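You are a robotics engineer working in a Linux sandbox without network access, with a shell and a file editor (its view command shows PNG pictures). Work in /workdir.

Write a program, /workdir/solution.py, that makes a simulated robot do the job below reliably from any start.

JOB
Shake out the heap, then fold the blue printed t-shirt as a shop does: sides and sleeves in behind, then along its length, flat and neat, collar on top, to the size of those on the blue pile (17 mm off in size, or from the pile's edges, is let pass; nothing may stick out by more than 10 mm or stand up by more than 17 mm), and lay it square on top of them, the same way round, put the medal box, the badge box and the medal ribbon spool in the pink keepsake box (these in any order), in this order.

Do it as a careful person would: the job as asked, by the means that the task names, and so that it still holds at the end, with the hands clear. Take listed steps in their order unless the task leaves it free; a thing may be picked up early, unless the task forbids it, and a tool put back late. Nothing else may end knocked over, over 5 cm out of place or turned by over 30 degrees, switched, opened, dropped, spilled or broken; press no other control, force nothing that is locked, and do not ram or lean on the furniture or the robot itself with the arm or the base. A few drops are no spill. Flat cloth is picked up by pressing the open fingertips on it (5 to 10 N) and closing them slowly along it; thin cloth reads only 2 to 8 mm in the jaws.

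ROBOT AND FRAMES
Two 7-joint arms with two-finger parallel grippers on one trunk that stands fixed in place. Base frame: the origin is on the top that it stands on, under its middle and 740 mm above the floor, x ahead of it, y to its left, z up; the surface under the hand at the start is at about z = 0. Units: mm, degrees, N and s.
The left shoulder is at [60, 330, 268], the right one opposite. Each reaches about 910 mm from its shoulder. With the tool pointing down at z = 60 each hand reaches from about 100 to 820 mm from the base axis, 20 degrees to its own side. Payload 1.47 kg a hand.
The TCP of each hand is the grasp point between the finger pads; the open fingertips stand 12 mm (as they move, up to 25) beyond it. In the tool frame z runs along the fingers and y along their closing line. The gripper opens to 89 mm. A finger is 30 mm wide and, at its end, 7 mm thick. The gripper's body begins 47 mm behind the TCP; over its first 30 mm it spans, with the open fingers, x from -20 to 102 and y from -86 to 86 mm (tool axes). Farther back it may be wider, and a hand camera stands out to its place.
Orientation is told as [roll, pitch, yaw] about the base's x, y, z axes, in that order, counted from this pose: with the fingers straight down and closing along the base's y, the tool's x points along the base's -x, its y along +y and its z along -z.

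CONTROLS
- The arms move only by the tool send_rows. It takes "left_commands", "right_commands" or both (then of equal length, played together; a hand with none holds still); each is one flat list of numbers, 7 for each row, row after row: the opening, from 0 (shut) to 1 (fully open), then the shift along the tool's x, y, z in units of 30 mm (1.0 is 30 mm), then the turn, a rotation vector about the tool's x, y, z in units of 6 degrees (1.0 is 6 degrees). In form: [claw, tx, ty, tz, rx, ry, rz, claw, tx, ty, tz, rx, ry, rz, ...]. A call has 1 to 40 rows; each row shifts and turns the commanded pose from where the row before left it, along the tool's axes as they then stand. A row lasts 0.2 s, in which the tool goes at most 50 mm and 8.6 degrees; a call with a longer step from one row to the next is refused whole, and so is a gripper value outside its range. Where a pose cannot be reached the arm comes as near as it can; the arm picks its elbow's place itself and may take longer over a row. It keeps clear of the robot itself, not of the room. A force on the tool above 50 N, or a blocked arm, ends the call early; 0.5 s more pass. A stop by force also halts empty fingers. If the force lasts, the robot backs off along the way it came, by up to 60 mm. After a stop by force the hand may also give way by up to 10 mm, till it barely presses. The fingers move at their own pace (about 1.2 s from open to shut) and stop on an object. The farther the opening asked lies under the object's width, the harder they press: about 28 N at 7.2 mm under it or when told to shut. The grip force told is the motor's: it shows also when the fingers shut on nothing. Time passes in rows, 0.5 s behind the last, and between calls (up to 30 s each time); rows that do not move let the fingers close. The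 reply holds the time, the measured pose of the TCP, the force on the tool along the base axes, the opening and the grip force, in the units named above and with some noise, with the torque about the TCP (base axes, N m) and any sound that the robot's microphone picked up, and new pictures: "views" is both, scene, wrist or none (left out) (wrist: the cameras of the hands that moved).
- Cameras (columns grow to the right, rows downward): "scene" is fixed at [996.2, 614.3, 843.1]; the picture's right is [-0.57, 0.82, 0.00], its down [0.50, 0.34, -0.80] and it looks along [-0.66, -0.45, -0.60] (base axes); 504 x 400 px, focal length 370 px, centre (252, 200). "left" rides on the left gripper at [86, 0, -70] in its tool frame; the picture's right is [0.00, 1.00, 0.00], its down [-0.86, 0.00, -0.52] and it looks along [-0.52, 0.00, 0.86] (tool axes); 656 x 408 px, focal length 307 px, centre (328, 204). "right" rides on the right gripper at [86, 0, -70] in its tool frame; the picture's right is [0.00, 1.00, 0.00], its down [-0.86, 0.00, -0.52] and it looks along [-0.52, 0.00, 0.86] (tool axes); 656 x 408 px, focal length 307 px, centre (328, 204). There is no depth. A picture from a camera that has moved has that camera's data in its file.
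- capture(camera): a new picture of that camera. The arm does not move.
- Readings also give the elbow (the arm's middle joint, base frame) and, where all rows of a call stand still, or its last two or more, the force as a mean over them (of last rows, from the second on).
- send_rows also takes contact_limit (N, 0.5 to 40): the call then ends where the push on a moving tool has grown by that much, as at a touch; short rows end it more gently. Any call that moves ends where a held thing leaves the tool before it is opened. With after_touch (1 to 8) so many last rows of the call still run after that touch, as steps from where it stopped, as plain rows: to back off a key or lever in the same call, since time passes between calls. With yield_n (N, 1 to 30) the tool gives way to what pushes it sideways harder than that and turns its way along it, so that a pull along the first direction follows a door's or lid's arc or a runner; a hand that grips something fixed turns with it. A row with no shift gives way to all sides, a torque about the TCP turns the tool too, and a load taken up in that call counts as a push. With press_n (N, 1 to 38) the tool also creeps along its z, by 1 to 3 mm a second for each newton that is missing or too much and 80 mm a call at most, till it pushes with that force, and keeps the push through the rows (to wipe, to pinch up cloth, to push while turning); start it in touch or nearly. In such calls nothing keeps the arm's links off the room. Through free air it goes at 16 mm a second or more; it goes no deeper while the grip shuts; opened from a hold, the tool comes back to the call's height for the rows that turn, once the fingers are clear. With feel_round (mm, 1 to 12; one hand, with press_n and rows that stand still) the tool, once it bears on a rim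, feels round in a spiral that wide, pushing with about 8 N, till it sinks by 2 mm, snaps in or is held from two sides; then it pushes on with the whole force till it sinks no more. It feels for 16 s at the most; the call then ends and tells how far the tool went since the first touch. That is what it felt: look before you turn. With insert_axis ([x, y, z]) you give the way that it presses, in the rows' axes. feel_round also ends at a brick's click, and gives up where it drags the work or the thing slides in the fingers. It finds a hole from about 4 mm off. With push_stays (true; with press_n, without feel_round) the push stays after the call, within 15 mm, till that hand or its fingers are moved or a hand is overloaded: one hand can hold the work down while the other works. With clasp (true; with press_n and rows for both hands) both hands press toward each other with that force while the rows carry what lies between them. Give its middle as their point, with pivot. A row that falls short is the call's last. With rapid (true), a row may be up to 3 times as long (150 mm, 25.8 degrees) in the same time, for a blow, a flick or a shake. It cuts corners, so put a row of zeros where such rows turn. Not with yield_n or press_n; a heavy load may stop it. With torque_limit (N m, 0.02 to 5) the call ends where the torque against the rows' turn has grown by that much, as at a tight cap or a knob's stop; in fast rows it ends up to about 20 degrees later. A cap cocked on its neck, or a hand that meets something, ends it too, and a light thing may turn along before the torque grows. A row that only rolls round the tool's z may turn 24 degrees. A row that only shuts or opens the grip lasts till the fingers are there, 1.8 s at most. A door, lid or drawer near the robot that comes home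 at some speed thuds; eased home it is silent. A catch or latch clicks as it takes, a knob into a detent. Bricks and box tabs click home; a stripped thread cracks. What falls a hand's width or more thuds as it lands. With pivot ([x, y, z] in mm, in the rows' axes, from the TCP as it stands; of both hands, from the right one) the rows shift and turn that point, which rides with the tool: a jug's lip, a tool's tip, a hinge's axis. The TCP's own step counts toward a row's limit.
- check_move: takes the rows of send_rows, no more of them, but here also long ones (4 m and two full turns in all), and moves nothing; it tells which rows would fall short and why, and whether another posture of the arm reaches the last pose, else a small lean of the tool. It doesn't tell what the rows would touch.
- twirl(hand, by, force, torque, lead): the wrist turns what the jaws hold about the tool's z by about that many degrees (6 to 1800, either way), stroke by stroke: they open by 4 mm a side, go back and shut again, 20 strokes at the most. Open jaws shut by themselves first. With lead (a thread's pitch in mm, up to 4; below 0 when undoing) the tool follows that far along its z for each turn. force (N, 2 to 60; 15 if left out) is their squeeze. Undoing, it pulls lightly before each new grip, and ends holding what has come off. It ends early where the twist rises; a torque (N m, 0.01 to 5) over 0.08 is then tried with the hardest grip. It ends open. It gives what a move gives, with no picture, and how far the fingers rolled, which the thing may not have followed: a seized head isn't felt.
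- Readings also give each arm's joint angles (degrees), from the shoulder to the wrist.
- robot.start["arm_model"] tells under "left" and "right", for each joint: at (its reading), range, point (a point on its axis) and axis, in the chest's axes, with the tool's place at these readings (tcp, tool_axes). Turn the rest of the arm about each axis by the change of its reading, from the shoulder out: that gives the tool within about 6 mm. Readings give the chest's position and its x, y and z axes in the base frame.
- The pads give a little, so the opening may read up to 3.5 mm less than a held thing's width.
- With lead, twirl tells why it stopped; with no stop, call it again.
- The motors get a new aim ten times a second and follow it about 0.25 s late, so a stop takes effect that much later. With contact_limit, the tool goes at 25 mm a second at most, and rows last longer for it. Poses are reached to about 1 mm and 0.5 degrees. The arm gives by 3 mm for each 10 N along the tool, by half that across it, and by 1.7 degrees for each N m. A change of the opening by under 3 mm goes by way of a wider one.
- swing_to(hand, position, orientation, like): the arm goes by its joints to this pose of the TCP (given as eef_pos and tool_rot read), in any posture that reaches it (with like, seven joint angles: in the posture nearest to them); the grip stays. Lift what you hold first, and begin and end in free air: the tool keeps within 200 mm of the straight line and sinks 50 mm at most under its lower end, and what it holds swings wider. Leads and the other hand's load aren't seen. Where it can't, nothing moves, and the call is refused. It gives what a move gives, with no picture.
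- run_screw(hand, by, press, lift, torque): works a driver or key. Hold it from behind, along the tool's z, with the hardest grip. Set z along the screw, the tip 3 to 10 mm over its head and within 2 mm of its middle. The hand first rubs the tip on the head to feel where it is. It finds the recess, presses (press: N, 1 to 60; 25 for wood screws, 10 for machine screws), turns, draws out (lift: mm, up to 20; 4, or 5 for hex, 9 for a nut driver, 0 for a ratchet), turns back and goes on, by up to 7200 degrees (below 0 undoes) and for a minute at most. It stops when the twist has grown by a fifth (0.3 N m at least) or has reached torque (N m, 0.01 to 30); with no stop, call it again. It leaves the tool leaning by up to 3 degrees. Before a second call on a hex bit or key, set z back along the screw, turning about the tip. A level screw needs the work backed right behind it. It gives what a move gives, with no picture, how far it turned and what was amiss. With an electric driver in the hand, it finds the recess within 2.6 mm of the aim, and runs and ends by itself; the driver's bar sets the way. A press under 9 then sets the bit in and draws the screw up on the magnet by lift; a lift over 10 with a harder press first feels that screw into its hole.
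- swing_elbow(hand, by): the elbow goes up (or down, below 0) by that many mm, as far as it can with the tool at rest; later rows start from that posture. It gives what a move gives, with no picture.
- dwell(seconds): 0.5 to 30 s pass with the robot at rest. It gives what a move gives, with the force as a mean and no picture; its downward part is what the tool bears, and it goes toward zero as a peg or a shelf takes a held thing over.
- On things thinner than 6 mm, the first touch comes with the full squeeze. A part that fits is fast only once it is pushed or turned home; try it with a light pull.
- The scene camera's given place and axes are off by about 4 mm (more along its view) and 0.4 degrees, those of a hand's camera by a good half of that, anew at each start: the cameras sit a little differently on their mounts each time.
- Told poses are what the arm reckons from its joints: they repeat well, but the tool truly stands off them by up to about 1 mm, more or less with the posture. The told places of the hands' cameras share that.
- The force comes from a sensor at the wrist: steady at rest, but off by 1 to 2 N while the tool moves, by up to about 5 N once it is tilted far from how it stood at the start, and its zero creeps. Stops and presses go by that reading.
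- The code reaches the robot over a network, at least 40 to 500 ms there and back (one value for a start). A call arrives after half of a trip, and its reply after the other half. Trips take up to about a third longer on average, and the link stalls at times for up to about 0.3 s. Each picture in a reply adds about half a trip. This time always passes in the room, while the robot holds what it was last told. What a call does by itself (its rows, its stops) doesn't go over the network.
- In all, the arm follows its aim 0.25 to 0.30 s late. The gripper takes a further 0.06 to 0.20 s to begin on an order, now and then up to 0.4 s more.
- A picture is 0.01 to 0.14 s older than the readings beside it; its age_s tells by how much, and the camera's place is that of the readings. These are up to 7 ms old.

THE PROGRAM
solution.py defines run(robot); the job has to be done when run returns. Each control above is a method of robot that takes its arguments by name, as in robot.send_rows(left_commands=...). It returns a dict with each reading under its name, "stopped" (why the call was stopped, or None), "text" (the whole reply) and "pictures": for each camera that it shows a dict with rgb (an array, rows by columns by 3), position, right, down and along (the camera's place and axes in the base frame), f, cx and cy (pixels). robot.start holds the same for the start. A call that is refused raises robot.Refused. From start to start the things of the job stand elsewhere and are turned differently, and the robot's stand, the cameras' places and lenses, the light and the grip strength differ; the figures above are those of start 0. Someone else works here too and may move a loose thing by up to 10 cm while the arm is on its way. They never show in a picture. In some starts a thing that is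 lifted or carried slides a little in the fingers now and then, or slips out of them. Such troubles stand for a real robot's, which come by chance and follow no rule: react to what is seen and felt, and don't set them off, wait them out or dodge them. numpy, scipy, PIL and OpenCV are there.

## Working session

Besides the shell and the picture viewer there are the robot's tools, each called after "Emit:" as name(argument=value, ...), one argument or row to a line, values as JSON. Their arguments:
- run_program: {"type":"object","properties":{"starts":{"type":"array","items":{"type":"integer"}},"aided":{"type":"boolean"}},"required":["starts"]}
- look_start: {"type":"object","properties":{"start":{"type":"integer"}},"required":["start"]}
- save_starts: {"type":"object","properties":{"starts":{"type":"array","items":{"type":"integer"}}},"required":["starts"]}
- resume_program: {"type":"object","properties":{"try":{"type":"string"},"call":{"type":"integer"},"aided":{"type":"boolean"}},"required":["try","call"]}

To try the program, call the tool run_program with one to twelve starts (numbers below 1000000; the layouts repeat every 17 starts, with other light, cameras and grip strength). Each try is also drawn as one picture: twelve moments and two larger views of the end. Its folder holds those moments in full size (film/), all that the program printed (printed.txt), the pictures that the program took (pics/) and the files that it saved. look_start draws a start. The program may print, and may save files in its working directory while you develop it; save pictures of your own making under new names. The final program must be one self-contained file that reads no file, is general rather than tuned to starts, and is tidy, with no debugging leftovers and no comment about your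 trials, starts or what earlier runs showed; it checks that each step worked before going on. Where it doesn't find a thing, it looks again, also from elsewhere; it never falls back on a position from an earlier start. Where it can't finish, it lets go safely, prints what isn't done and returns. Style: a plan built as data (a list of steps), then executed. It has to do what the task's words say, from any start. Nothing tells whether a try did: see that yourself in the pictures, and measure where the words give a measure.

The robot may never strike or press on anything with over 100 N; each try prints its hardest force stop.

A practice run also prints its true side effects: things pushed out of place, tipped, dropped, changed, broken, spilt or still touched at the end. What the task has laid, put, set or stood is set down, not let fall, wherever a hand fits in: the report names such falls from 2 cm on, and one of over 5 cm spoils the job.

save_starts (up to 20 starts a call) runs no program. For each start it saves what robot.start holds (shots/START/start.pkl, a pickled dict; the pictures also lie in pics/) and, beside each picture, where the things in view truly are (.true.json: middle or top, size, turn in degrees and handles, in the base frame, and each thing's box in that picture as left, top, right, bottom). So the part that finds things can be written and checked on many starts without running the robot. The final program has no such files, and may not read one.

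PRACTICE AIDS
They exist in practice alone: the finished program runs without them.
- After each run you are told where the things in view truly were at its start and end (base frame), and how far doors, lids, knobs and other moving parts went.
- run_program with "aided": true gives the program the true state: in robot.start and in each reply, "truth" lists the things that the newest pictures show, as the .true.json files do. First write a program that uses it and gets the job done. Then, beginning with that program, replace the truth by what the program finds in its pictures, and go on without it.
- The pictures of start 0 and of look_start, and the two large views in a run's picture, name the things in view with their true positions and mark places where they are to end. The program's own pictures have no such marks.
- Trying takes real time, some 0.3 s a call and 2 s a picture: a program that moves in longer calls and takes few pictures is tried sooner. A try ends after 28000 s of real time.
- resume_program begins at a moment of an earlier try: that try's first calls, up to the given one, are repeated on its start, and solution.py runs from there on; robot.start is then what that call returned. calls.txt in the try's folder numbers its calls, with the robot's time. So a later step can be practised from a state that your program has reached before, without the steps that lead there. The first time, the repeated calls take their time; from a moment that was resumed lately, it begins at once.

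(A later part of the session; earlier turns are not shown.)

```bash
cd /workdir; cat src/d_job.py; cat src/z_dev.py; cat dev/e14.py
```

```text
# ---------------------------------------------------------------- the job

RIGHT_HALF = (170 - 500j, 700 + 120j)
LEFT_HALF = (280 + 200j, 720 + 680j)
TABLE = (60 - 470j, 700 + 620j)
KEEPSAKES = {                   # colour, size, place in the box (along, across), jaws close along the box
    "medal box": ("navy", (55, 40, 22), -42 - 12j, False),
    "badge box": ("yellow", (50, 36, 24), 42 - 12j, False),
    "medal ribbon spool": (None, (36, 36, 26), 33j, True),
}
PILE_SIZE, PILE_TOP = (229.0, 189.0), 50.0
PILE_OUTLINE = np.array([z for half in (-110 + 53j, -90 + 88j, 94 + 87j, 107 + 76j) for z in (half, np.conj(half))])
BOARD_SIZE, BOX_SIZE, BOX_FLOOR = (140, 130, 8), (170, 130, 45), 4.0
CARRY_Z = 70.0

PINCH_GAP, PINCH_Z, INSET = 35.0, 2.5, 18.0
LANE, HANG_Z, LAY_TOWARD, LAY_AWAY = 80.0, 450.0, (640.0, 240.0), (205.0, 595.0)
SHOULDER_GRIP, HEM_GRIP, WIDEST, ROUNDS = 90.0, 138 + 412j, 540.0, 16
RIGHTMOST_LANE, LEFTMOST_LANE = -15.0, {-1: 88.0, 1: 55.0}          # with the collar near, and far
SLEEVE_OUT, SLEEVE_FOLDABLE = 226.0, 178.0
FOLD_LINE, LENGTH_LINE, ARCH, FOLD_LEAN = 93.0, 237.0, 0.8, 30.0
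TURNING_PLACE, LONGEST_REACH, FOLD_LANDS = 410 + 105j, 912.0, 121.0
COLLAR_LANDS, LEEWAY, FLAT, HIGHEST = -112.0, 17.0, 32.0, 41.0
CORNER_HOLD, CORNER_LEAN, HEM_HOLD, ALL_LAYERS = 66.0, {"left": -2.0, "right": 8.0}, 10.0, 4.8
GRIPS = RIM - INSET * RIM_NORMALS
ROOMY = np.abs(GRIPS[:, None] - RIM).min(1) > INSET - 2.5


class Job:
    def __init__(self, robot):
        self.arms = Arms(robot)
        self.pile = self.board = self.box = self.lie = self.packet = self.relief = None
        self.draws, self.flipped, self.on_pile = 0, True, False
        self.things = {}
        self.folded = []
        self.trusted = lambda at: at.real > 0
        self.chance = np.random.default_rng(1)

    # ------------------------------------------------------------ looking

    def overhead(self, at, z):
        return Pose(at, z, 0.0, 24 + 0j, STROKE)

    def aside(self, hand):
        return reach(hand, complex(420, LANE + 330 * SIDE[hand]), 400.0, 0.0, STROKE)

    def views(self, places, z=450.0):
        self.arms.go_to({hand: self.overhead(at, z) for hand, at in places.items()}, views="wrist")
        pictures = self.arms.pictures()
        for hand in places:
            self.arms.unwind(hand, 27)
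        return pictures

    def survey(self):
        for left, right in ((470 + 400j, 470 - 230j), (520 + 480j, 520 - 300j), (430 + 330j, 430 - 150j)):
            pictures = self.views({"left": left, "right": right}, 430.0)
            self.pile = self.pile or self.find_pile(pictures["left"])
            self.board = self.board or find_block(pictures["right"], "laden wood", [BOARD_SIZE], RIGHT_HALF, tolerance=8)
            self.box = self.box or find_block(pictures["right"], "pink", [BOX_SIZE], RIGHT_HALF)
            for name in KEEPSAKES:
                self.spot(name, pictures["right"])
            if self.pile and self.board and self.box:
                break
        if not (self.pile and self.box):
            raise Trouble("the pile or the keepsake box is not to be seen")

    def find_pile(self, picture):
        """The pile, with `way` pointing from the collar to the fold, which is the end that the print lies nearer to."""
        pile = find_block(picture, "shirt", [(*PILE_SIZE, 28)], LEFT_HALF, lambda at: 15.0, outline=PILE_OUTLINE)
        if pile is None:
            return None
        rgb = from_above(picture, balanced(picture), PILE_TOP)
        printed = GRID[(pile.distance(GRID) < -15) & (rgb[..., 0] > 0.7 * rgb[..., 2])]
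        return pile._replace(way=pile.way * np.sign(((printed.mean() - pile.at) / pile.way).real)) if len(printed) else None

    def floor(self, at):
        if self.box and self.box.distance(at) < 0:
            return BOX_FLOOR
        return self.board.top if self.board and self.board.distance(at) < 0 else 0.0

    def spot(self, name, picture):
        colour, size, _, _ = KEEPSAKES[name]
        if colour:
            shapes = [shape for shape in permutations(size) if shape[0] > shape[1]]
            thing = find_block(picture, colour, shapes, RIGHT_HALF, self.floor, tolerance=4.5)
        else:
            thing = find_disc(picture, size[0], size[2], RIGHT_HALF, self.floor)
        if thing:
            self.things[name] = thing
        return thing

    def look(self, height=3.0):
        pictures = self.views({hand: complex(410, LANE + 150 * SIDE[hand]) for hand in HANDS})
        return self.cloth(list(pictures.values()), height)

    def cloth(self, pictures, height=3.0):
        allowed = within(GRID, TABLE) & (self.pile.distance(GRID) > 10)
        for picture in pictures:
            allowed &= self.pile.distance(ground(picture, project(picture, xyz(GRID, 3.0)), PILE_TOP)) > 10
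        return Cloth(pictures, allowed, height)

    def find_board(self):
        picture = self.views({"right": self.board.at - 30 if self.board else 450 - 160j}, 380.0)["right"]
        self.board = find_block(picture, "laden wood", [BOARD_SIZE], RIGHT_HALF) or self.board

    # ------------------------------------------------------------ keepsakes

    def search(self, name):
        for at in (440 - 230j, 360 - 330j, 520 - 120j, 540 - 330j):
            picture = self.views({"right": at}, 380.0)["right"]
            seen = {other: self.spot(other, picture) for other in KEEPSAKES}
            if seen[name]:
                return seen[name]
        raise Trouble(f"the {name} is not to be seen")

    def grasp_for(self, name, thing):
        """The pose that takes the thing with the most room for the fingers, and the width that the jaws will meet."""
        if KEEPSAKES[name][0]:
            ways = [(1j * thing.way, thing.width, 0), (thing.way, thing.length, 12)]
        else:
            ways = [(turn(angle), thing.width, 0) for angle in range(0, 180, 30)]
        others = [other for key, other in self.things.items() if key != name]
        options = []
        for closing, width, extra in ways:
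            fingers = thing.at + closing * np.outer([1, -1], width / 2 + np.array([24 - 15j, 24, 24 + 15j, 10 - 15j, 10 + 15j]))
            room = min([np.abs(self.box.distance(fingers)).min()] + [other.distance(fingers).min() for other in others])
            for cost, pose in stances("right", thing.at, thing.foot + 5, closing, min(STROKE, width + 24)):
                options.append((cost + extra + 6 * max(0, 6 - room), pose, width))
        if not options:
            raise Trouble(f"the {name} is out of reach")
        return min(options, key=lambda option: option[0])[1:]

    def take(self, name):
        """Picks a keepsake up. Returns the pose in which it was gripped and the thing as it stood."""
        arms, thing = self.arms, self.things.get(name) or self.search(name)
        for _ in range(5):
            grasp, width = self.grasp_for(name, thing)
            arms.go_to({"right": grasp.but(z=140.0, gap=STROKE)}, {"right": grasp.but(z=100.0, gap=STROKE)}, views="wrist")
            before, thing = thing, self.spot(name, arms.pictures()["right"])
            if thing and abs(thing.at - before.at) < 12:
                break
            thing = thing or self.search(name)
        else:
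            raise Trouble(f"the {name} does not stay where it is seen")
        grasp, width = self.grasp_for(name, thing)
        arms.move({"right": grasp.but(z=80.0)}, {"right": grasp.but(z=thing.top + 10)})
        if arms.move({"right": grasp}, contact_limit=8):
            raise Trouble(f"a finger came down on something beside the {name}")
        arms.move({"right": grasp.but(gap=0.0)}, {"right": grasp.but(z=grasp.z + 6, gap=0.0)})
        if abs(arms.width("right") + 1.5 - width) > 6:
            raise Trouble(f"the {name} is not well in the jaws")
        return grasp, thing

    def set_down(self, name, grasp, thing, at, closing, floor):
        arms = self.arms
        pitch = (grasp.lean / turn(grasp.spin)).real
        spins = [spin for spin in wrap(heading(closing) + 90, 180) + np.array([-180, 0, 180]) if twist("right", at, spin) < WRIST_TURN]
        spin = min(spins, key=lambda spin: overreach("right", at, 20, pitch * turn(spin)) + 0.05 * abs(spin - grasp.spin))
        goal = Pose(at, floor + grasp.z - thing.foot, spin, pitch * turn(spin), 0.0)
        arms.move({"right": grasp.but(z=CARRY_Z, gap=0.0)}, {"right": goal.but(z=CARRY_Z)}, {"right": goal.but(z=goal.z + 22)})
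        width = arms.width("right")
        if width < 10:
            raise Trouble(f"the {name} has left the jaws")
        arms.move({"right": goal.but(z=goal.z - 3)}, pace=Pace(3, 8), contact_limit=4)
        free = arms.now["right"].but(gap=min(STROKE, width + 16))
        arms.move({"right": free}, {"right": free.but(z=100.0)}, {"right": free.but(z=110.0, gap=STROKE)}, {"rows": 4}, views="wrist")
        return self.spot(name, arms.pictures()["right"])

    def release_keepsake(self):
        """Lowers whatever the right hand may hold till it rests, and frees the hand."""
        arms = self.arms
        if arms.now["right"].gap == 0 and arms.width("right") > 10:
            arms.move({"right": arms.now["right"].but(z=2.0)}, pace=Pace(4, 8), contact_limit=4)
        free = arms.now["right"].but(gap=min(STROKE, arms.width("right") + 16))
        arms.move({"right": free}, {"right": free.but(z=max(free.z, 110.0))})

    def bring(self, name, destination, arrived):
        for _ in range(5):
            try:
                grasp, thing = self.take(name)
                thing = self.set_down(name, grasp, thing, *destination()) or self.search(name)
            except Trouble as trouble:
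                print(f"{name}: {trouble}")
                self.release_keepsake()
                thing = self.search(name)
            if arrived(thing):
                return
        raise Trouble(f"the {name} would not be moved")

    def set_aside(self, name):
        """Stands a keepsake where the shirt will not sweep over it."""
        def free_place():
            places = (np.arange(300, 660, 10)[:, None] + 1j * np.arange(-410, -190, 10)).ravel()
            room = np.min([self.box.distance(places) - 58, np.abs(places - SHOULDER["right"]) - NEAREST]
                          + [self.board.distance(places) - 36 for _ in [0] if self.board]
                          + [np.abs(places - other.at) - 70 for key, other in self.things.items() if key != name], 0)
            return places[np.argmin(places.imag + 0.3 * places.real - 20 * np.minimum(room, 0))], 1j, 0.0

        self.bring(name, free_place, lambda thing: thing.at.imag < -185 and self.floor(thing.at) == 0)

    def put_in_box(self, name):
        _, _, slot, lengthwise = KEEPSAKES[name]

        def its_place():
            way = self.box.way * np.sign(self.box.way.real + self.box.way.imag)
            return self.box.at + way * slot, way if lengthwise else 1j * way, BOX_FLOOR

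        self.find_box()
        self.bring(name, its_place, lambda thing: self.box.distance(thing.corners()).max() < 3)

    def find_box(self):
        for offset in (-30, -90 + 60j, 20 + 100j):
            picture = self.views({"right": self.box.at + offset}, 300.0)["right"]
            box = find_block(picture, "pink", [BOX_SIZE], RIGHT_HALF)
            if box:
                self.box = box
                return picture
        raise Trouble("the keepsake box is not to be seen")


# ======================= development wrapper (not part of the final program)
import os, time, traceback
T0 = time.time()
START = int(os.getcwd().split("start")[-1].split("_")[0])
LOG = open("log.txt", "w")
TRUTH = {}
DEVVIEWS = 'both'


def I(v):
    v = np.array(v)
    if np.iscomplexobj(v):
        v = xy(v)
    return str(np.round(v).astype(int).tolist()).replace(" ", "")


def log(*a):
    LOG.write(" ".join(str(x) for x in a) + "\n"); LOG.flush()


print = log
log(time.ctime())


class Spy:
    def __init__(s, robot):
        s.r, s.start, s.Refused, s.n, s.t = robot, robot.start, robot.Refused, 0, 0

    def __getattr__(s, name):
        def call(**k):
            import sys
            f = sys._getframe(1); who = []
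            while f and len(who) < 1:
                if f.f_code.co_name not in ("move", "can", "views", "travel", "go_to", "touch_down", "wrapped", "<lambda>", "<genexpr>"): who.append(f"{f.f_code.co_name}:{f.f_lineno}")
                f = f.f_back
            r = getattr(s.r, name)(**k); s.n += 1
            if name == "check_move":
                log(f"  #{s.n} check {who[0]}", r["text"][:110].replace("\n", " / ")); return r
            for t in r.get("truth") or []:
                TRUTH[t["name"] + (str(int(t["centre"][2] > 28)) if t["name"].startswith("folded") else "")] = t
            s.t = r["time_s"]
            hs = [h for h in HANDS if h + "_commands" in k] or HANDS
            log(f"  #{s.n} {who[0]} t{r['time_s']:.0f} w{time.time() - T0:.0f}", *(f"|{h[0]} {I(r[h+'_eef_pos'])} F{I(r[h+'_wrist_force'])} g{r[h+'_gripper_width']} j{I(r[h+'_joint angles'])}" for h in hs),
                "STOP " + r["stopped"][:100] if r["stopped"] else "", *("!! " + l[:170] for l in r["text"].split("\n") if "reach" in l or "sound" in l))
            return r
        return call


def guarded(fn):
    def run(robot):
        global SPY
        SPY = Spy(robot)
        try:
            fn(SPY)
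        except Exception:
            log(traceback.format_exc())
        log("END t", SPY.t, "wall", int(time.time() - T0))
    return run


SHOT = [0, None, None]


def draw(tag="", spots=()):
    n, cloth, lie = SHOT
    if cloth is None: return
    im = np.ascontiguousarray(np.clip(cloth.rgb * 150, 0, 255).astype(np.uint8))
    px = lambda z: (int(((z - ORIGIN) / CELL).imag + .5), int(((z - ORIGIN) / CELL).real + .5))
    if lie:
        for z, w in zip(lie.place(RIM), cloth.bare(lie)): cv2.circle(im, px(z), 0, (0, 255, 0) if w else (255, 0, 0), -1)
        tag += f" s{lie.score:.0f}{'U' if cloth.face_up(lie) else 'D'}"
    for h, p in spots:
        d = 1j * turn(p.spin) * p.gap / 2; cv2.line(im, px(p.at - d), px(p.at + d), (255, 255, 0) if h == "left" else (255, 0, 255), 2)
    im = im[50:355, 120:450].copy(); cv2.putText(im, f"{START}.{n} #{SPY.n} {tag}", (3, 14), 0, .45, (255, 255, 0), 1)
    cv2.imwrite(f"top{n:02d}.png", im[..., ::-1])


def hook(cls, name, after=None, before=None):
    inner = getattr(cls, name)
    def wrapped(self, *a, **k):
        if before: before(self, *a, **k)
        r = inner(self, *a, **k)
        if after: after(self, r, *a, **k)
        return r
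    setattr(cls, name, wrapped)


def _cloth(job, c, *a):
    SHOT[:] = SHOT[0] + 1, c, None; t = TRUTH.get("blue printed t-shirt")
    log(f"LOOK {SHOT[0]} call {SPY.n} area {c.area:.0f}", *([f"own {I(t['own_corners'])} neck {I(t['neck'])} top {t['top_z']} open {t['lies_open']}"] if t else [])); draw()


def _lies(c, r, *a, **k):
    if r and SHOT[1] is c:
        SHOT[2] = r[0]; m, b = c.flaws(r[0]); log("LIE", [(int(l.score), int(heading(l.way))) for l in r[:3]], I(r[0].origin), "up" if c.face_up(r[0]) else "down", "beyond", len(b), "neck", I(c.neck(r[0]) or 0), "hem", I(np.nan_to_num(c.hem(r[0]))), "ext", I([[c.extent(r[0], s, v) for s in (1, -1)] for v in (50, 130, 250, 320, 390)])); draw()


def _pinch(job, spots, *a, **k):
    import sys
    who = sys._getframe(2).f_code.co_name
    log("PINCH", who, *(f"{h[0]} {I(p.at)} z{p.z:.0f} spin {p.spin:.0f} lean {abs(p.lean):.0f}" + (f" own {I(SHOT[2].own(p.at))}" if SHOT[2] else "") for h, p in spots.items())); draw(who[:9], spots.items())


hook(Cloth, "follow", lambda c, r, *a: _lies(c, [r])); hook(Job, "cloth", _cloth); hook(Cloth, "lies", _lies); hook(Job, "pinch", before=_pinch)

hook(Cloth, "block", lambda c, b, *a: log("BLOCK", I(b.at), round(heading(b.way)), round(b.length), round(b.width), "beyond", round(b.distance(c.line).max()), "widths", I([np.ptp(((c.line - b.at) / b.way).imag[np.abs(((c.line - b.at) / b.way).real - f * b.length) < 6]) for f in (-.35, -.15, .1, .4)])))
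hook(Job, "slide", before=lambda job, a, b, f: log("SLIDE", I(a.at), I(b.at), round(b.spin - a.spin)))
hook(Cloth, "hem_step", lambda c, r, *a: log("HEM", r))


def _onpile(job, r):
    p = job.pile; t = TRUTH.get("blue printed t-shirt"); e, s = r.ends(), r.sides(); T = ""
    if t:
        o = (np.array(t["corners"])[:, :2] @ (1, 1j) - p.at) / p.way
        T = f"TRUE along {I([o.real.min(), o.real.max()])} across {I([o.imag.min(), o.imag.max()])} top {t['top_z'] - 50:.0f} neck {I((complex(*t['neck'][:2]) - p.at) / p.way)}"
    log("ONPILE call", SPY.n, "ends", I(e), "L", round(e[1] - e[0]), "sides", I(s), "W", round(s[1] - s[0]), "letters", I(r.letters), "peak", I(r.peak()[0]), round(r.peak()[1]), "med", round(np.median(r.heights[r.inner])), T)
    log("STEREO", SPY.n, I(p.at), round(heading(p.way))); log("TRUTH")


hook(Job, "look_at_pile", _onpile)


def truth():
    t = TRUTH.get("blue printed t-shirt")
    log("TRUTH", *([I(t["corners"]), "top", t["top_z"], "neck", I(t["neck"])] if t else []))


def stereo(job):
    job.arms.move(*job.arms.route({"right": job.aside("right")}), pace=BRISK)
    for d in (-20 + 70j, -20 - 70j):
        job.arms.move(*job.arms.route({"left": Pose(job.pile.at + d, 290.0, 0.0, 24 + 0j, STROKE)}), {"rows": 2}, pace=BRISK, views="wrist")
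    log("STEREO", SPY.n, I(job.pile.at), round(heading(job.pile.way))); truth()
@guarded
def run(robot):
    job = Job(robot); job.survey(); arms = job.arms
    for name in KEEPSAKES: job.set_aside(name)
    def elbow(hand, by):
        t = SPY.t; arms.reply = r = robot.swing_elbow(hand=hand, by=by); log("ELBOW", by, I(r[hand + "_elbow"]), round(SPY.t - t, 1), r["text"].split("\n")[0][:150], r[hand + "_tool_rot"], r[hand + "_eef_pos"])
    def posture(hand, pose, like):
        arms.go_to({hand: pose.but(z=160.0)})
        arms.reply = robot.swing_to(hand=hand, position=pose.but(z=160.0).tcp().tolist(), orientation=Rotation.from_matrix(pose.axes() @ DOWN).as_euler("xyz", degrees=True).tolist(), like=[float(a) for a in like])
        arms.move({hand: pose})
    arms.go_to({"left": job.aside("left")})
    way = turn(-4)
    for mode in ("plain", "up", "split", "mid"):
        log("MODE", mode)
        pose = Pose(589 - 77j, 16.0, -94.0, 6j * way, 0.0)
        try:
            posture("right", pose, [40, 30, -18, 102, 22, 42, 104]); log("elbow", I(arms.reply["right_elbow"]))
            if mode == "up": elbow("right", 200)
            legs = job.arch({"right": pose.but(z=4.0)}, -way, 432 - 66j, 24.0)
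            if mode == "split":
                for leg in legs: arms.move(leg, pace=Pace(30, 8)); log("elbow", I(arms.reply["right_elbow"]))
            elif mode == "mid":
                arms.move(*legs[:4], pace=Pace(30, 8)); elbow("right", 200); arms.move(*legs[4:-3], pace=Pace(30, 8)); log("elbow", I(arms.reply["right_elbow"])); arms.move(*legs[-3:])
            else:
                arms.move(*legs[:-3], pace=Pace(30, 8)); log("elbow", I(arms.reply["right_elbow"])); arms.move(*legs[-3:])
        except Trouble as t:
            log("TROUBLE", t)
            elbow("right", 200); elbow("right", 200)
        try: arms.go_to({"right": job.aside("right")})
        except Trouble as t: log("TROUBLE", t)
        arms.now["right"] = arms.now["right"].but(gap=20.0); arms.unwind("right", 0)
```

```bash
cd /workdir; cat src/e_open.py
```

```text
    # ------------------------------------------------------------ handling cloth

    def level(self, at, facing, gap):
        """The height of what both fingertips would stand on, or None if only one would be on the board."""
        if not self.board:
            return 0.0
        fingers = self.board.distance(at + facing * (np.arange(-15, 16, 5)[:, None] + 1j * (gap / 2 + 3) * np.array([-1, 0, 1]))).min(0)
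        return self.board.top if fingers.max() < -3 else 0.0 if fingers.min() > 6 else None

    def pinch_poses(self, hand, at, closing, slack=30, gap=PINCH_GAP, surface=None, pitch=0.0):
        """(cost, pose) for the ways to pinch here with both fingertips on the same level surface."""
        ways = []
        for cost, pose in stances(hand, at, PINCH_Z, closing, gap, slack, pitch):
            sweep = at + turn(pose.spin) * (np.array([-16, 0, 16])[:, None] + 1j * (gap / 2 + 9) * np.array([-1, 0, 1])).ravel()
            floor = self.level(at, turn(pose.spin), gap) if surface is None else surface
            solids = [self.box, *self.things.values()] + [self.pile] * (surface is None)
            if floor is not None and within(sweep, TABLE).all() and min(solid.distance(sweep).min() for solid in solids) > 18:
                ways.append((cost, pose.but(z=floor + PINCH_Z + 13 * np.sin(np.radians(abs(pose.lean))))))
        return ways

    def approach(self, spots, idle=True):
        others = {hand: self.aside(hand) for hand in HANDS if idle and hand not in spots}
        near = {hand: pose.but(z=pose.z + 45) for hand, pose in spots.items()}
        for up in (150, 90):
            legs = self.arms.route({**{hand: pose.but(z=pose.z + up) for hand, pose in spots.items()}, **others}) + [near]
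            if self.arms.apart(legs, 10.0):
                break
        return legs

    def touch_down(self, spots, idle=True):
        self.arms.travel(lambda: self.approach(spots, idle) + [{**spots, "pace": SLOW}])

    def pinch(self, spots, idle=True, shift=0j, lift=50.0):
        """Presses the fingertips on the cloth and shuts them. With `shift` one finger stands and the other comes to it."""
        def closed_to(share, up):
            return {hand: pressing(pose.but(at=pose.at + shift * share * pose.gap / 2, z=pose.z + up, gap=pose.gap * (1 - share)))
                    for hand, pose in spots.items()}

        self.touch_down(closed_to(0, 0), idle)
        for deeper in (0.0, 1.5, 3.0):
            again = [{**closed_to(0, up), "rows": 3} for up in (lift, -deeper) if deeper]
            slowly = [{**closed_to(share, -deeper), "rows": 2} for share in (0.3, 0.6, 0.92) if shift]
            self.arms.move(*again, *slowly, closed_to(1, -deeper), closed_to(1, lift), pace=Pace(30, 8))
            spots = {hand: pose for hand, pose in spots.items() if not self.holds(hand)}
            if not spots:
                return
        raise Trouble("the fingers shut on nothing")

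    def holds(self, hand):
        return self.arms.now[hand].gap == 0 and self.arms.width(hand) > 0.8

    def release_legs(self, poses, onward, gap=PINCH_GAP):
        """The fingers open while they go on the way the cloth was drawn, so that its edge falls forward."""
        return [{**{hand: pose.but(at=pose.at + by * onward, z=pose.z + up, gap=gap) for hand, pose in poses.items()}, "rows": rows}
                for by, up, rows in ((16, 0, 3), (34, 8, 1), (44, 80, 1))]

    def let_go(self, hands, onward):
        self.arms.move(*self.release_legs(self.arms.shifted(hands), onward))

    def put_down(self):
        """Lays down whatever cloth the hands still hold, and frees them."""
        arms = self.arms
        holding = [hand for hand in HANDS if self.holds(hand)]
        try:
            empty = {hand: self.aside(hand) for hand in HANDS if hand not in holding}
            if empty:
                arms.go_to(empty)
            if holding and max(arms.now[hand].z for hand in holding) > 120:
                middle = np.mean([arms.now[hand].at for hand in holding])
                arms.move(*[{hand: reach(hand, complex(x, LANE) + arms.now[hand].at - middle, z, arms.now[hand].spin)
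                             for hand in holding} for x, z in ((500, 400.0), (320, 40.0))])
        except Trouble as trouble:
            print(f"laying the shirt down: {trouble}")
        for hand in sorted(HANDS, key=lambda hand: SIDE[hand] * arms.now[hand].at.imag):
            free = arms.now[hand].but(gap=max(PINCH_GAP, arms.now[hand].gap))
            crossed = SIDE[hand] * (free.at.imag - LANE) < -100
            if free.z < 130 or free.gap != arms.now[hand].gap:
                with suppress(Trouble):
                    arms.move({hand: free}, *[{hand: moved(hand, free, 130j * SIDE[hand] * crossed, up)} for up in (25, 90)])
        self.trusted = lambda at: at.real > 0

    def shake(self, hands, depth=80.0):
        top, low = self.arms.shifted(hands), self.arms.shifted(hands, up=-depth)
        return [{**leg, "pace": SHAKE} for leg in (low, top, low, top, top)]

    # ------------------------------------------------------------ opening the shirt out

    def pair(self, spots, middle, swing, span, z):
        """Both hands `span` apart about `middle`, turned by `swing` degrees from how they took hold."""
        across = unit(spots["left"].at - spots["right"].at) * turn(swing)
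        return {hand: reach(hand, middle + SIDE[hand] * across * span / 2, z, spots[hand].spin + swing) for hand in HANDS}

    def lift_legs(self, spots):
        left, right = spots["left"].at, spots["right"].at
        swing, middle = wrap(90 - heading(left - right)), (left + right) / 2
        goal = complex(np.clip(middle.real, 400, 470), LANE - 30)
        shares = np.linspace(0, 1, 3 + int(abs(swing) / 30))[1:]
        return swing, goal, [self.pair(spots, middle + (goal - middle) * share, swing * share, abs(left - right) - 8,
                                       150 + (HANG_Z - 150) * share) for share in shares]

    def lay_legs(self, spots, swing, span, lay):
        """The way down onto the table. `lay` is its direction, 1 or -1 along x, and the lane that it keeps to."""
        first, last = LAY_AWAY if lay.real > 0 else LAY_TOWARD
        last -= lay.real * 0.1 * max(0, span - 400)
        lane = min(lay.imag, 285 - span / 2)
        return [self.pair(spots, complex(first + (last - first) * share, lane), swing, span, z)
                for share, z in ((0, HANG_Z - 20), (0.45, 215.0), (0.85, 45.0), (1, 14.0))]

    def hold_for(self, left, right, lay):
        """Poses in which the hands can pinch at these places, lift the cloth and lay it out; None if there are none."""
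        across = 1j * unit(left - right)
        ways = [self.pinch_poses(hand, at, across, 45) for hand, at in zip(HANDS, (left, right))]
        options = sorted(((a + b, {"left": p, "right": q}) for a, p in ways[0][:5] for b, q in ways[1][:5]), key=lambda o: o[0])
        tries = 0
        for _, spots in options:
            if clearance(spots) < 10:
                continue
            swing, _, legs = self.lift_legs(spots)
            legs += self.lay_legs(spots, swing, abs(left - right), lay)
            if any(twist(hand, pose.at, pose.spin) > WRIST_TURN or clearance(leg) < 10 for leg in legs for hand, pose in leg.items()):
                continue
            if self.arms.can(self.approach(spots) + [spots] + legs):
                return spots
            tries += 1
            if tries == 2:
                break
        return None

    def spread(self, spots, lay, taut=False):
        """Lifts what both hands hold, draws it tight, shakes it and draws it down onto the table."""
        arms = self.arms
        swing, middle, lift = self.lift_legs(spots)
        arms.move(*lift, pace=Pace(65, 12))
        span = abs(spots["left"].at - spots["right"].at) - 8
        if not taut:
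            arms.move(self.pair(spots, middle, swing, min(WIDEST, span + 300), HANG_Z), pace=Pace(5, 8), contact_limit=2.5)
            span = abs(arms.now["left"].at - arms.now["right"].at) - 14
            arms.move(self.pair(spots, middle, swing, span, HANG_Z))
        arms.move(*self.shake(HANDS))
        if not all(self.holds(hand) for hand in HANDS):
            raise Trouble("the shirt slipped from a hand")
        arms.move(*self.lay_legs(spots, swing, span + 3, lay))
        end = arms.now["left"].at.real
        self.let_go(HANDS, lay.real)
        self.trusted = lambda at: (end - at.real) * lay.real > 45
        self.draws = 0

    def hang_by_tip(self, cloth):
        """Hangs the cloth from a tip and trails it out; the other hand then takes the far end, and both spread it."""
        arms = self.arms
        worth = cloth.sharpness() + 0.3 * self.trusted(cloth.line) + 0.1 * np.cos(heading(cloth.normals) / 57.3 - self.chance.uniform(0, 7))
        hand, spot = self.tip_pinch(cloth, worth, HANDS)
        other, lane = OTHER[hand], LANE
        self.pinch({hand: spot})
        arms.move({hand: reach(hand, spot.at, 280.0, spot.spin)}, {hand: reach(hand, complex(520, lane), 560.0)}, pace=BRISK)
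        arms.move(*self.shake([hand]), {hand: reach(hand, complex(600, lane), 540.0)}, {hand: reach(hand, complex(430, lane), 310.0)},
                  {hand: reach(hand, complex(230, lane), 60.0), other: self.overhead(complex(500, lane - 190 * SIDE[hand]), 380.0)},
                  pace=Pace(60, 12), views="wrist")
        if not self.holds(hand):
            raise Trouble("the shirt slipped from the hand")
        cloth = self.cloth([arms.pictures()[other]])
        worth = np.abs(cloth.line - arms.now[hand].at) / 100 + cloth.sharpness() - 9 * (cloth.line.real < 380)
        _, tail = self.tip_pinch(cloth, worth, [other], holder=hand)
        self.pinch({other: tail}, idle=False)
        spots = {hand: arms.now[hand], other: tail}
        swing = wrap(90 - heading(spots["left"].at - spots["right"].at))
        self.spread({side: pose.but(spin=-swing) for side, pose in spots.items()}, complex(-1, lane))

    def tip_pinch(self, cloth, worth, hands, holder=None):
        """The hand and the pose for the worthiest point of the outline that can be pinched."""
        worth = worth.copy()
        for _ in range(12):
            tip = cloth.line[np.argmax(worth)]
            inward = cloth.inward(tip)
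            at = tip + (INSET + 2) * inward
            for hand in sorted(hands, key=lambda hand: -SIDE[hand] * (at.imag - 40)):
                for _, pose in self.pinch_poses(hand, at, 1j * inward, 90)[:2]:
                    if abs(pose.lean) < 25 and self.arms.can(self.approach({hand: pose}, holder is None) + [{hand: pose}]):
                        return hand, pose
            worth[np.abs(cloth.line - tip) < 25] = -99
        raise Trouble("no tip of the shirt can be pinched")

    def grip_place(self, cloth, lie, k):
        """Where the k-th grip lies, going by the edge that is really seen there."""
        rim = lie.place(RIM[k])
        return lie.place(GRIPS[k]) + cloth.nearest(rim) - rim

    def pinchable(self, at):
        clear = np.min([solid.distance(at) for solid in (self.box, self.pile, *self.things.values())], 0) > 40
        return clear & within(at, TABLE) & (np.abs(self.board.distance(at)) > 22 if self.board else True)

    def lay_for(self, cloth, lie, left, right):
        """The direction and the lane in which the shirt, held at these places, comes to lie print down."""
        laid = (lie.place(RIM) - (left + right) / 2) * unit(1j / (left - right))
        onward = np.sign(laid.real.mean()) * (1 if cloth.face_up(lie) else -1)
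        laid = -np.conj(laid) if cloth.face_up(lie) else laid
        lanes = np.arange(100.0, 25.0, -5.0)
        room = [self.pile.distance(laid + complex((LAY_AWAY if onward > 0 else LAY_TOWARD)[1], lane)).min() for lane in lanes]
        return complex(onward, lanes[np.argmax(np.minimum(room, -15))])

    def hang_from(self, cloth, lie, places):
        """Spreads the shirt from these two places, if the hands can take them."""
        places = sorted(places, key=lambda at: -at.imag)
        for left, right in (places, places[::-1]):
            lay = self.lay_for(cloth, lie, left, right)
            spots = abs(wrap(heading(left - right) - 90)) < 110 and self.hold_for(left, right, lay)
            if spots:
                self.pinch(spots)
                self.spread(spots, lay, taut=lie.score > 420 or cloth.area > 105000)
                self.flipped = cloth.face_up(lie)
                return True
        return False

    def by_hem(self, cloth, lie):
        free = cloth.bare(lie) & ROOMY & self.pinchable(lie.place(GRIPS)) & (RIM.imag > 395)
        costs = [np.abs(GRIPS - ideal) + 999 * ~free for ideal in (HEM_GRIP, -np.conj(HEM_GRIP))]
        return (cloth.bare(lie)[HEM].mean() > 0.5 and max(cost.min() for cost in costs) < 70
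                and self.hang_from(cloth, lie, [self.grip_place(cloth, lie, np.argmin(cost)) for cost in costs]))

    def by_shoulders(self, cloth, lie):
        own, inside, places = lie.own(cloth.line), cloth.line - INSET * cloth.normals, []
        for side, end in zip((1, -1), cloth.neck(lie) or ()):
            slope = np.abs(heading(side * (own.real - end.real) + 1j * (own.imag - end.imag)) - 30)
            costs = np.abs(np.abs(own - end) - SHOULDER_GRIP + slope) + 999 * ((slope > 40) | ~self.pinchable(inside))
            places += [inside[np.argmin(costs)]] if costs.min() < 35 else []
        return len(places) == 2 and self.hang_from(cloth, lie, places)

    def by_end(self, cloth, lie):
        """Takes the hem's corners or the shoulders, if they lie open; rather the end that was not held last."""
        ways = (self.by_hem, self.by_shoulders) if self.trusted(lie.place(420j)) else (self.by_shoulders, self.by_hem)
        return any(way(cloth, lie) for way in ways)

    def by_edge(self, cloth, lie):
        """Takes two points of the open edge from which the shirt will hang with the least of it doubled."""
        k = np.flatnonzero(cloth.bare(lie) & ROOMY & self.trusted(lie.place(RIM)) & self.pinchable(lie.place(GRIPS)))
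        a, b = (k[index] for index in np.triu_indices(len(k), 1))
        span, along = np.abs(GRIPS[b] - GRIPS[a]), unit(GRIPS[b] - GRIPS[a])
        corners = ((CORNERS - GRIPS[a, None]) / along[:, None]).imag
        doubled = np.minimum(corners.max(1, initial=0), -corners.min(1, initial=0))
        worth = (0.8 * np.minimum(span, 330) - doubled - 0.3 * np.abs(wrap(heading(lie.way * along) - 90, 180))
                 + self.chance.uniform(0, 12, len(a)) - 999 * (span < 150))
        for _ in range(10):
            if len(worth) == 0 or worth.max() < 30:
                break
            best = np.argmax(worth)
            if self.hang_from(cloth, lie, [self.grip_place(cloth, lie, k) for k in (a[best], b[best])]):
                return True
            worth[(np.abs(GRIPS[a] - GRIPS[a[best]]) < 20) & (np.abs(GRIPS[b] - GRIPS[b[best]]) < 20)] = -999
        return False

    def side_hold(self, cloth, lie, side, insets, legs_from):
        """Poses that pinch the sleeve and the hem's corner of one side, and from which `legs_from` them can be played."""
        ends = []
        for heights, inset, bias in ((range(85, 180, 10), insets[0], 0.0), (range(408, 320, -14), insets[1], 0.7)):
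            places = [complex(cloth.extent(lie, side, v) - inset - deeper, v) for v in heights for deeper in (0, 12, 24, 36)]
            places.sort(key=lambda own: -own.real - bias * own.imag)
            ends.append([lie.place(complex(side * own.real, own.imag)) for own in places])
        ends.sort(key=lambda places: places[0].real)

        def first_pose(hand, places, pitch):
            poses = (pose for at in places for _, pose in self.pinch_poses(hand, at, lie.way, 0, pitch=pitch))
            return next((pose for pose in poses if abs(pose.spin) < 90), None)

        def room(spots):
            return min(60, *(clearance({**spots, **leg}) for leg in legs_from(spots))) - 0.3 * sum(abs(p.lean) for p in spots.values())

        options = [{near: first_pose(near, ends[0], pitch), OTHER[near]: first_pose(OTHER[near], ends[1], 0.0)}
                   for near in HANDS for pitch in (0.0, 6.0, 12.0, 18.0)]
        for spots in sorted((spots for spots in options if all(spots.values())), key=room, reverse=True):
            if self.arms.can(self.approach(spots) + [spots] + legs_from(spots)):
                return spots
        raise Trouble("the shirt's side cannot be pinched")

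    def draw_aside(self, cloth, lie, side, distance):
        """Draws the shirt along the table by one side, which unrolls a sleeve that is tucked under on the other."""
        outward = side * lie.way

        def legs_from(spots):
            ways = np.arange(distance, 0, -5.0)[:, None] * outward
            ends = ways + [pose.at for pose in spots.values()]
            room = np.min([solid.distance(ends) for solid in (self.box, self.pile, *self.things.values())], (0, 2))
            way = ways[np.argmax(np.minimum(room, 52)), 0]
            middle = np.mean([pose.at for pose in spots.values()])
            legs = [{hand: moved(hand, pose, way * share + 4 * unit(pose.at - middle), self.floor(pose.at + way) + z - pose.z)
                     for hand, pose in spots.items()} for share, z in ((0.15, 26.0), (0.85, 26.0), (1, 12.0))]
            return legs + self.release_legs(legs[-1], 0.5 * outward)

        self.draws, self.flipped = self.draws + 1, False
        spots = self.side_hold(cloth, lie, side, (24.0, INSET), legs_from)
        self.pinch(spots, lift=16.0)
        self.arms.move(*legs_from({hand: pose.but(gap=0.0) for hand, pose in spots.items()}), pace=Pace(25, 8))
        self.trusted = lambda at: at.real > 0

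    def body_flat(self, cloth, lie):
        """Whether the shirt lies print down and along the lane, with no more tucked under than its sleeves and a seam."""
        neck, shoulders = cloth.neck(lie), [cloth.extent(lie, side, 50.0) for side in (1, -1)]
        return (neck and cloth.hem(lie) - np.mean(neck).imag > (420 if self.flipped else 404) and cloth.area > 110000
                and min(shoulders) > 130 and sum(shoulders) > 295 and cloth.narrowest(lie) > 275
                and len(cloth.flaws(lie)[1]) < 150 and not cloth.face_up(lie) and abs(wrap(heading(lie.way) - 90, 180)) < 20)

    def foldable(self, cloth, lie):
        return (min(cloth.sleeve(lie, side) for side in (1, -1)) > SLEEVE_FOLDABLE and cloth.narrowest(lie) > 300
                and cloth.hem(lie) - np.mean(cloth.neck(lie)).imag > 414 and lie.place(MIDDLE).imag > RIGHTMOST_LANE - 20)

    def room_to_left(self, lie):
        """How much farther to the left the flat shirt could lie, and the hands still take its left side."""
        left = np.sign(lie.way.imag)
        grips = lie.place(left * np.array([SLEEVE_TIP.real - 24, HEM_GRIP.real]) + np.array([125j, 408j]))
        shifts = LEFTMOST_LANE[left] - lie.place(MIDDLE).imag - np.arange(0.0, 90.0, 5.0)
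        return next((shift for shift in shifts if self.pile.distance(grips + 1j * shift).min() > 50), shifts[-1])

    def straighten(self, cloth, lie):
        """Draws the shirt aside if a side is tucked under or has no room. Returns whether it did."""
        left, room, lane = np.sign(lie.way.imag), self.room_to_left(lie), lie.place(MIDDLE).imag
        tucked = {side: max((SLEEVE_TIP.real - cloth.sleeve(lie, side)) * (cloth.sleeve(lie, side) < SLEEVE_OUT),
                            25 * (cloth.narrowest(lie) <= 300)) for side in (1, -1)}
        needed = {side: min(2 * tucked[side] + 15, 150.0) * (tucked[side] > 0) for side in tucked}
        if self.draws == 0 and (needed[left] or needed[-left] > max(room, 0) + 15):
            self.draw_aside(cloth, lie, -left, max(needed[left], needed[-left] - room, 15 - room))
        elif room < -15:
            self.draw_aside(cloth, lie, -left, 15 - room)
        elif room > 25 and (needed[-left] and self.draws < 2 or lane < RIGHTMOST_LANE):
            self.draw_aside(cloth, lie, left, np.clip(needed[-left], min(room, 70 - lane), room + 10))
        else:
            return False
        return True

    def open_out(self):
        """Shakes the heap out till the shirt lies flat and print down, its length toward the robot."""
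        self.find_board()
        self.folded, shaken, weak = [], False, 5
        for _ in range(ROUNDS):
            try:
                cloth = self.look()
                lie = (cloth.lies(self.trusted) or [None])[0]
                if shaken and lie and self.body_flat(cloth, lie):
                    if self.draws < 3 and self.straighten(cloth, lie):
                        continue
                    if self.foldable(cloth, lie):
                        self.lie = lie
                        return
                shaken, weak = True, 0 if lie and lie.score > 380 else weak + 1
                if not (lie and lie.score > 230 and weak < 5 and (self.by_end(cloth, lie) or self.by_edge(cloth, lie))):
                    weak = 1
                    self.hang_by_tip(cloth)
            except Trouble as trouble:
                print(f"opening the shirt out: {trouble}")
                self.put_down()
        raise Trouble("the shirt would not lie flat")
```

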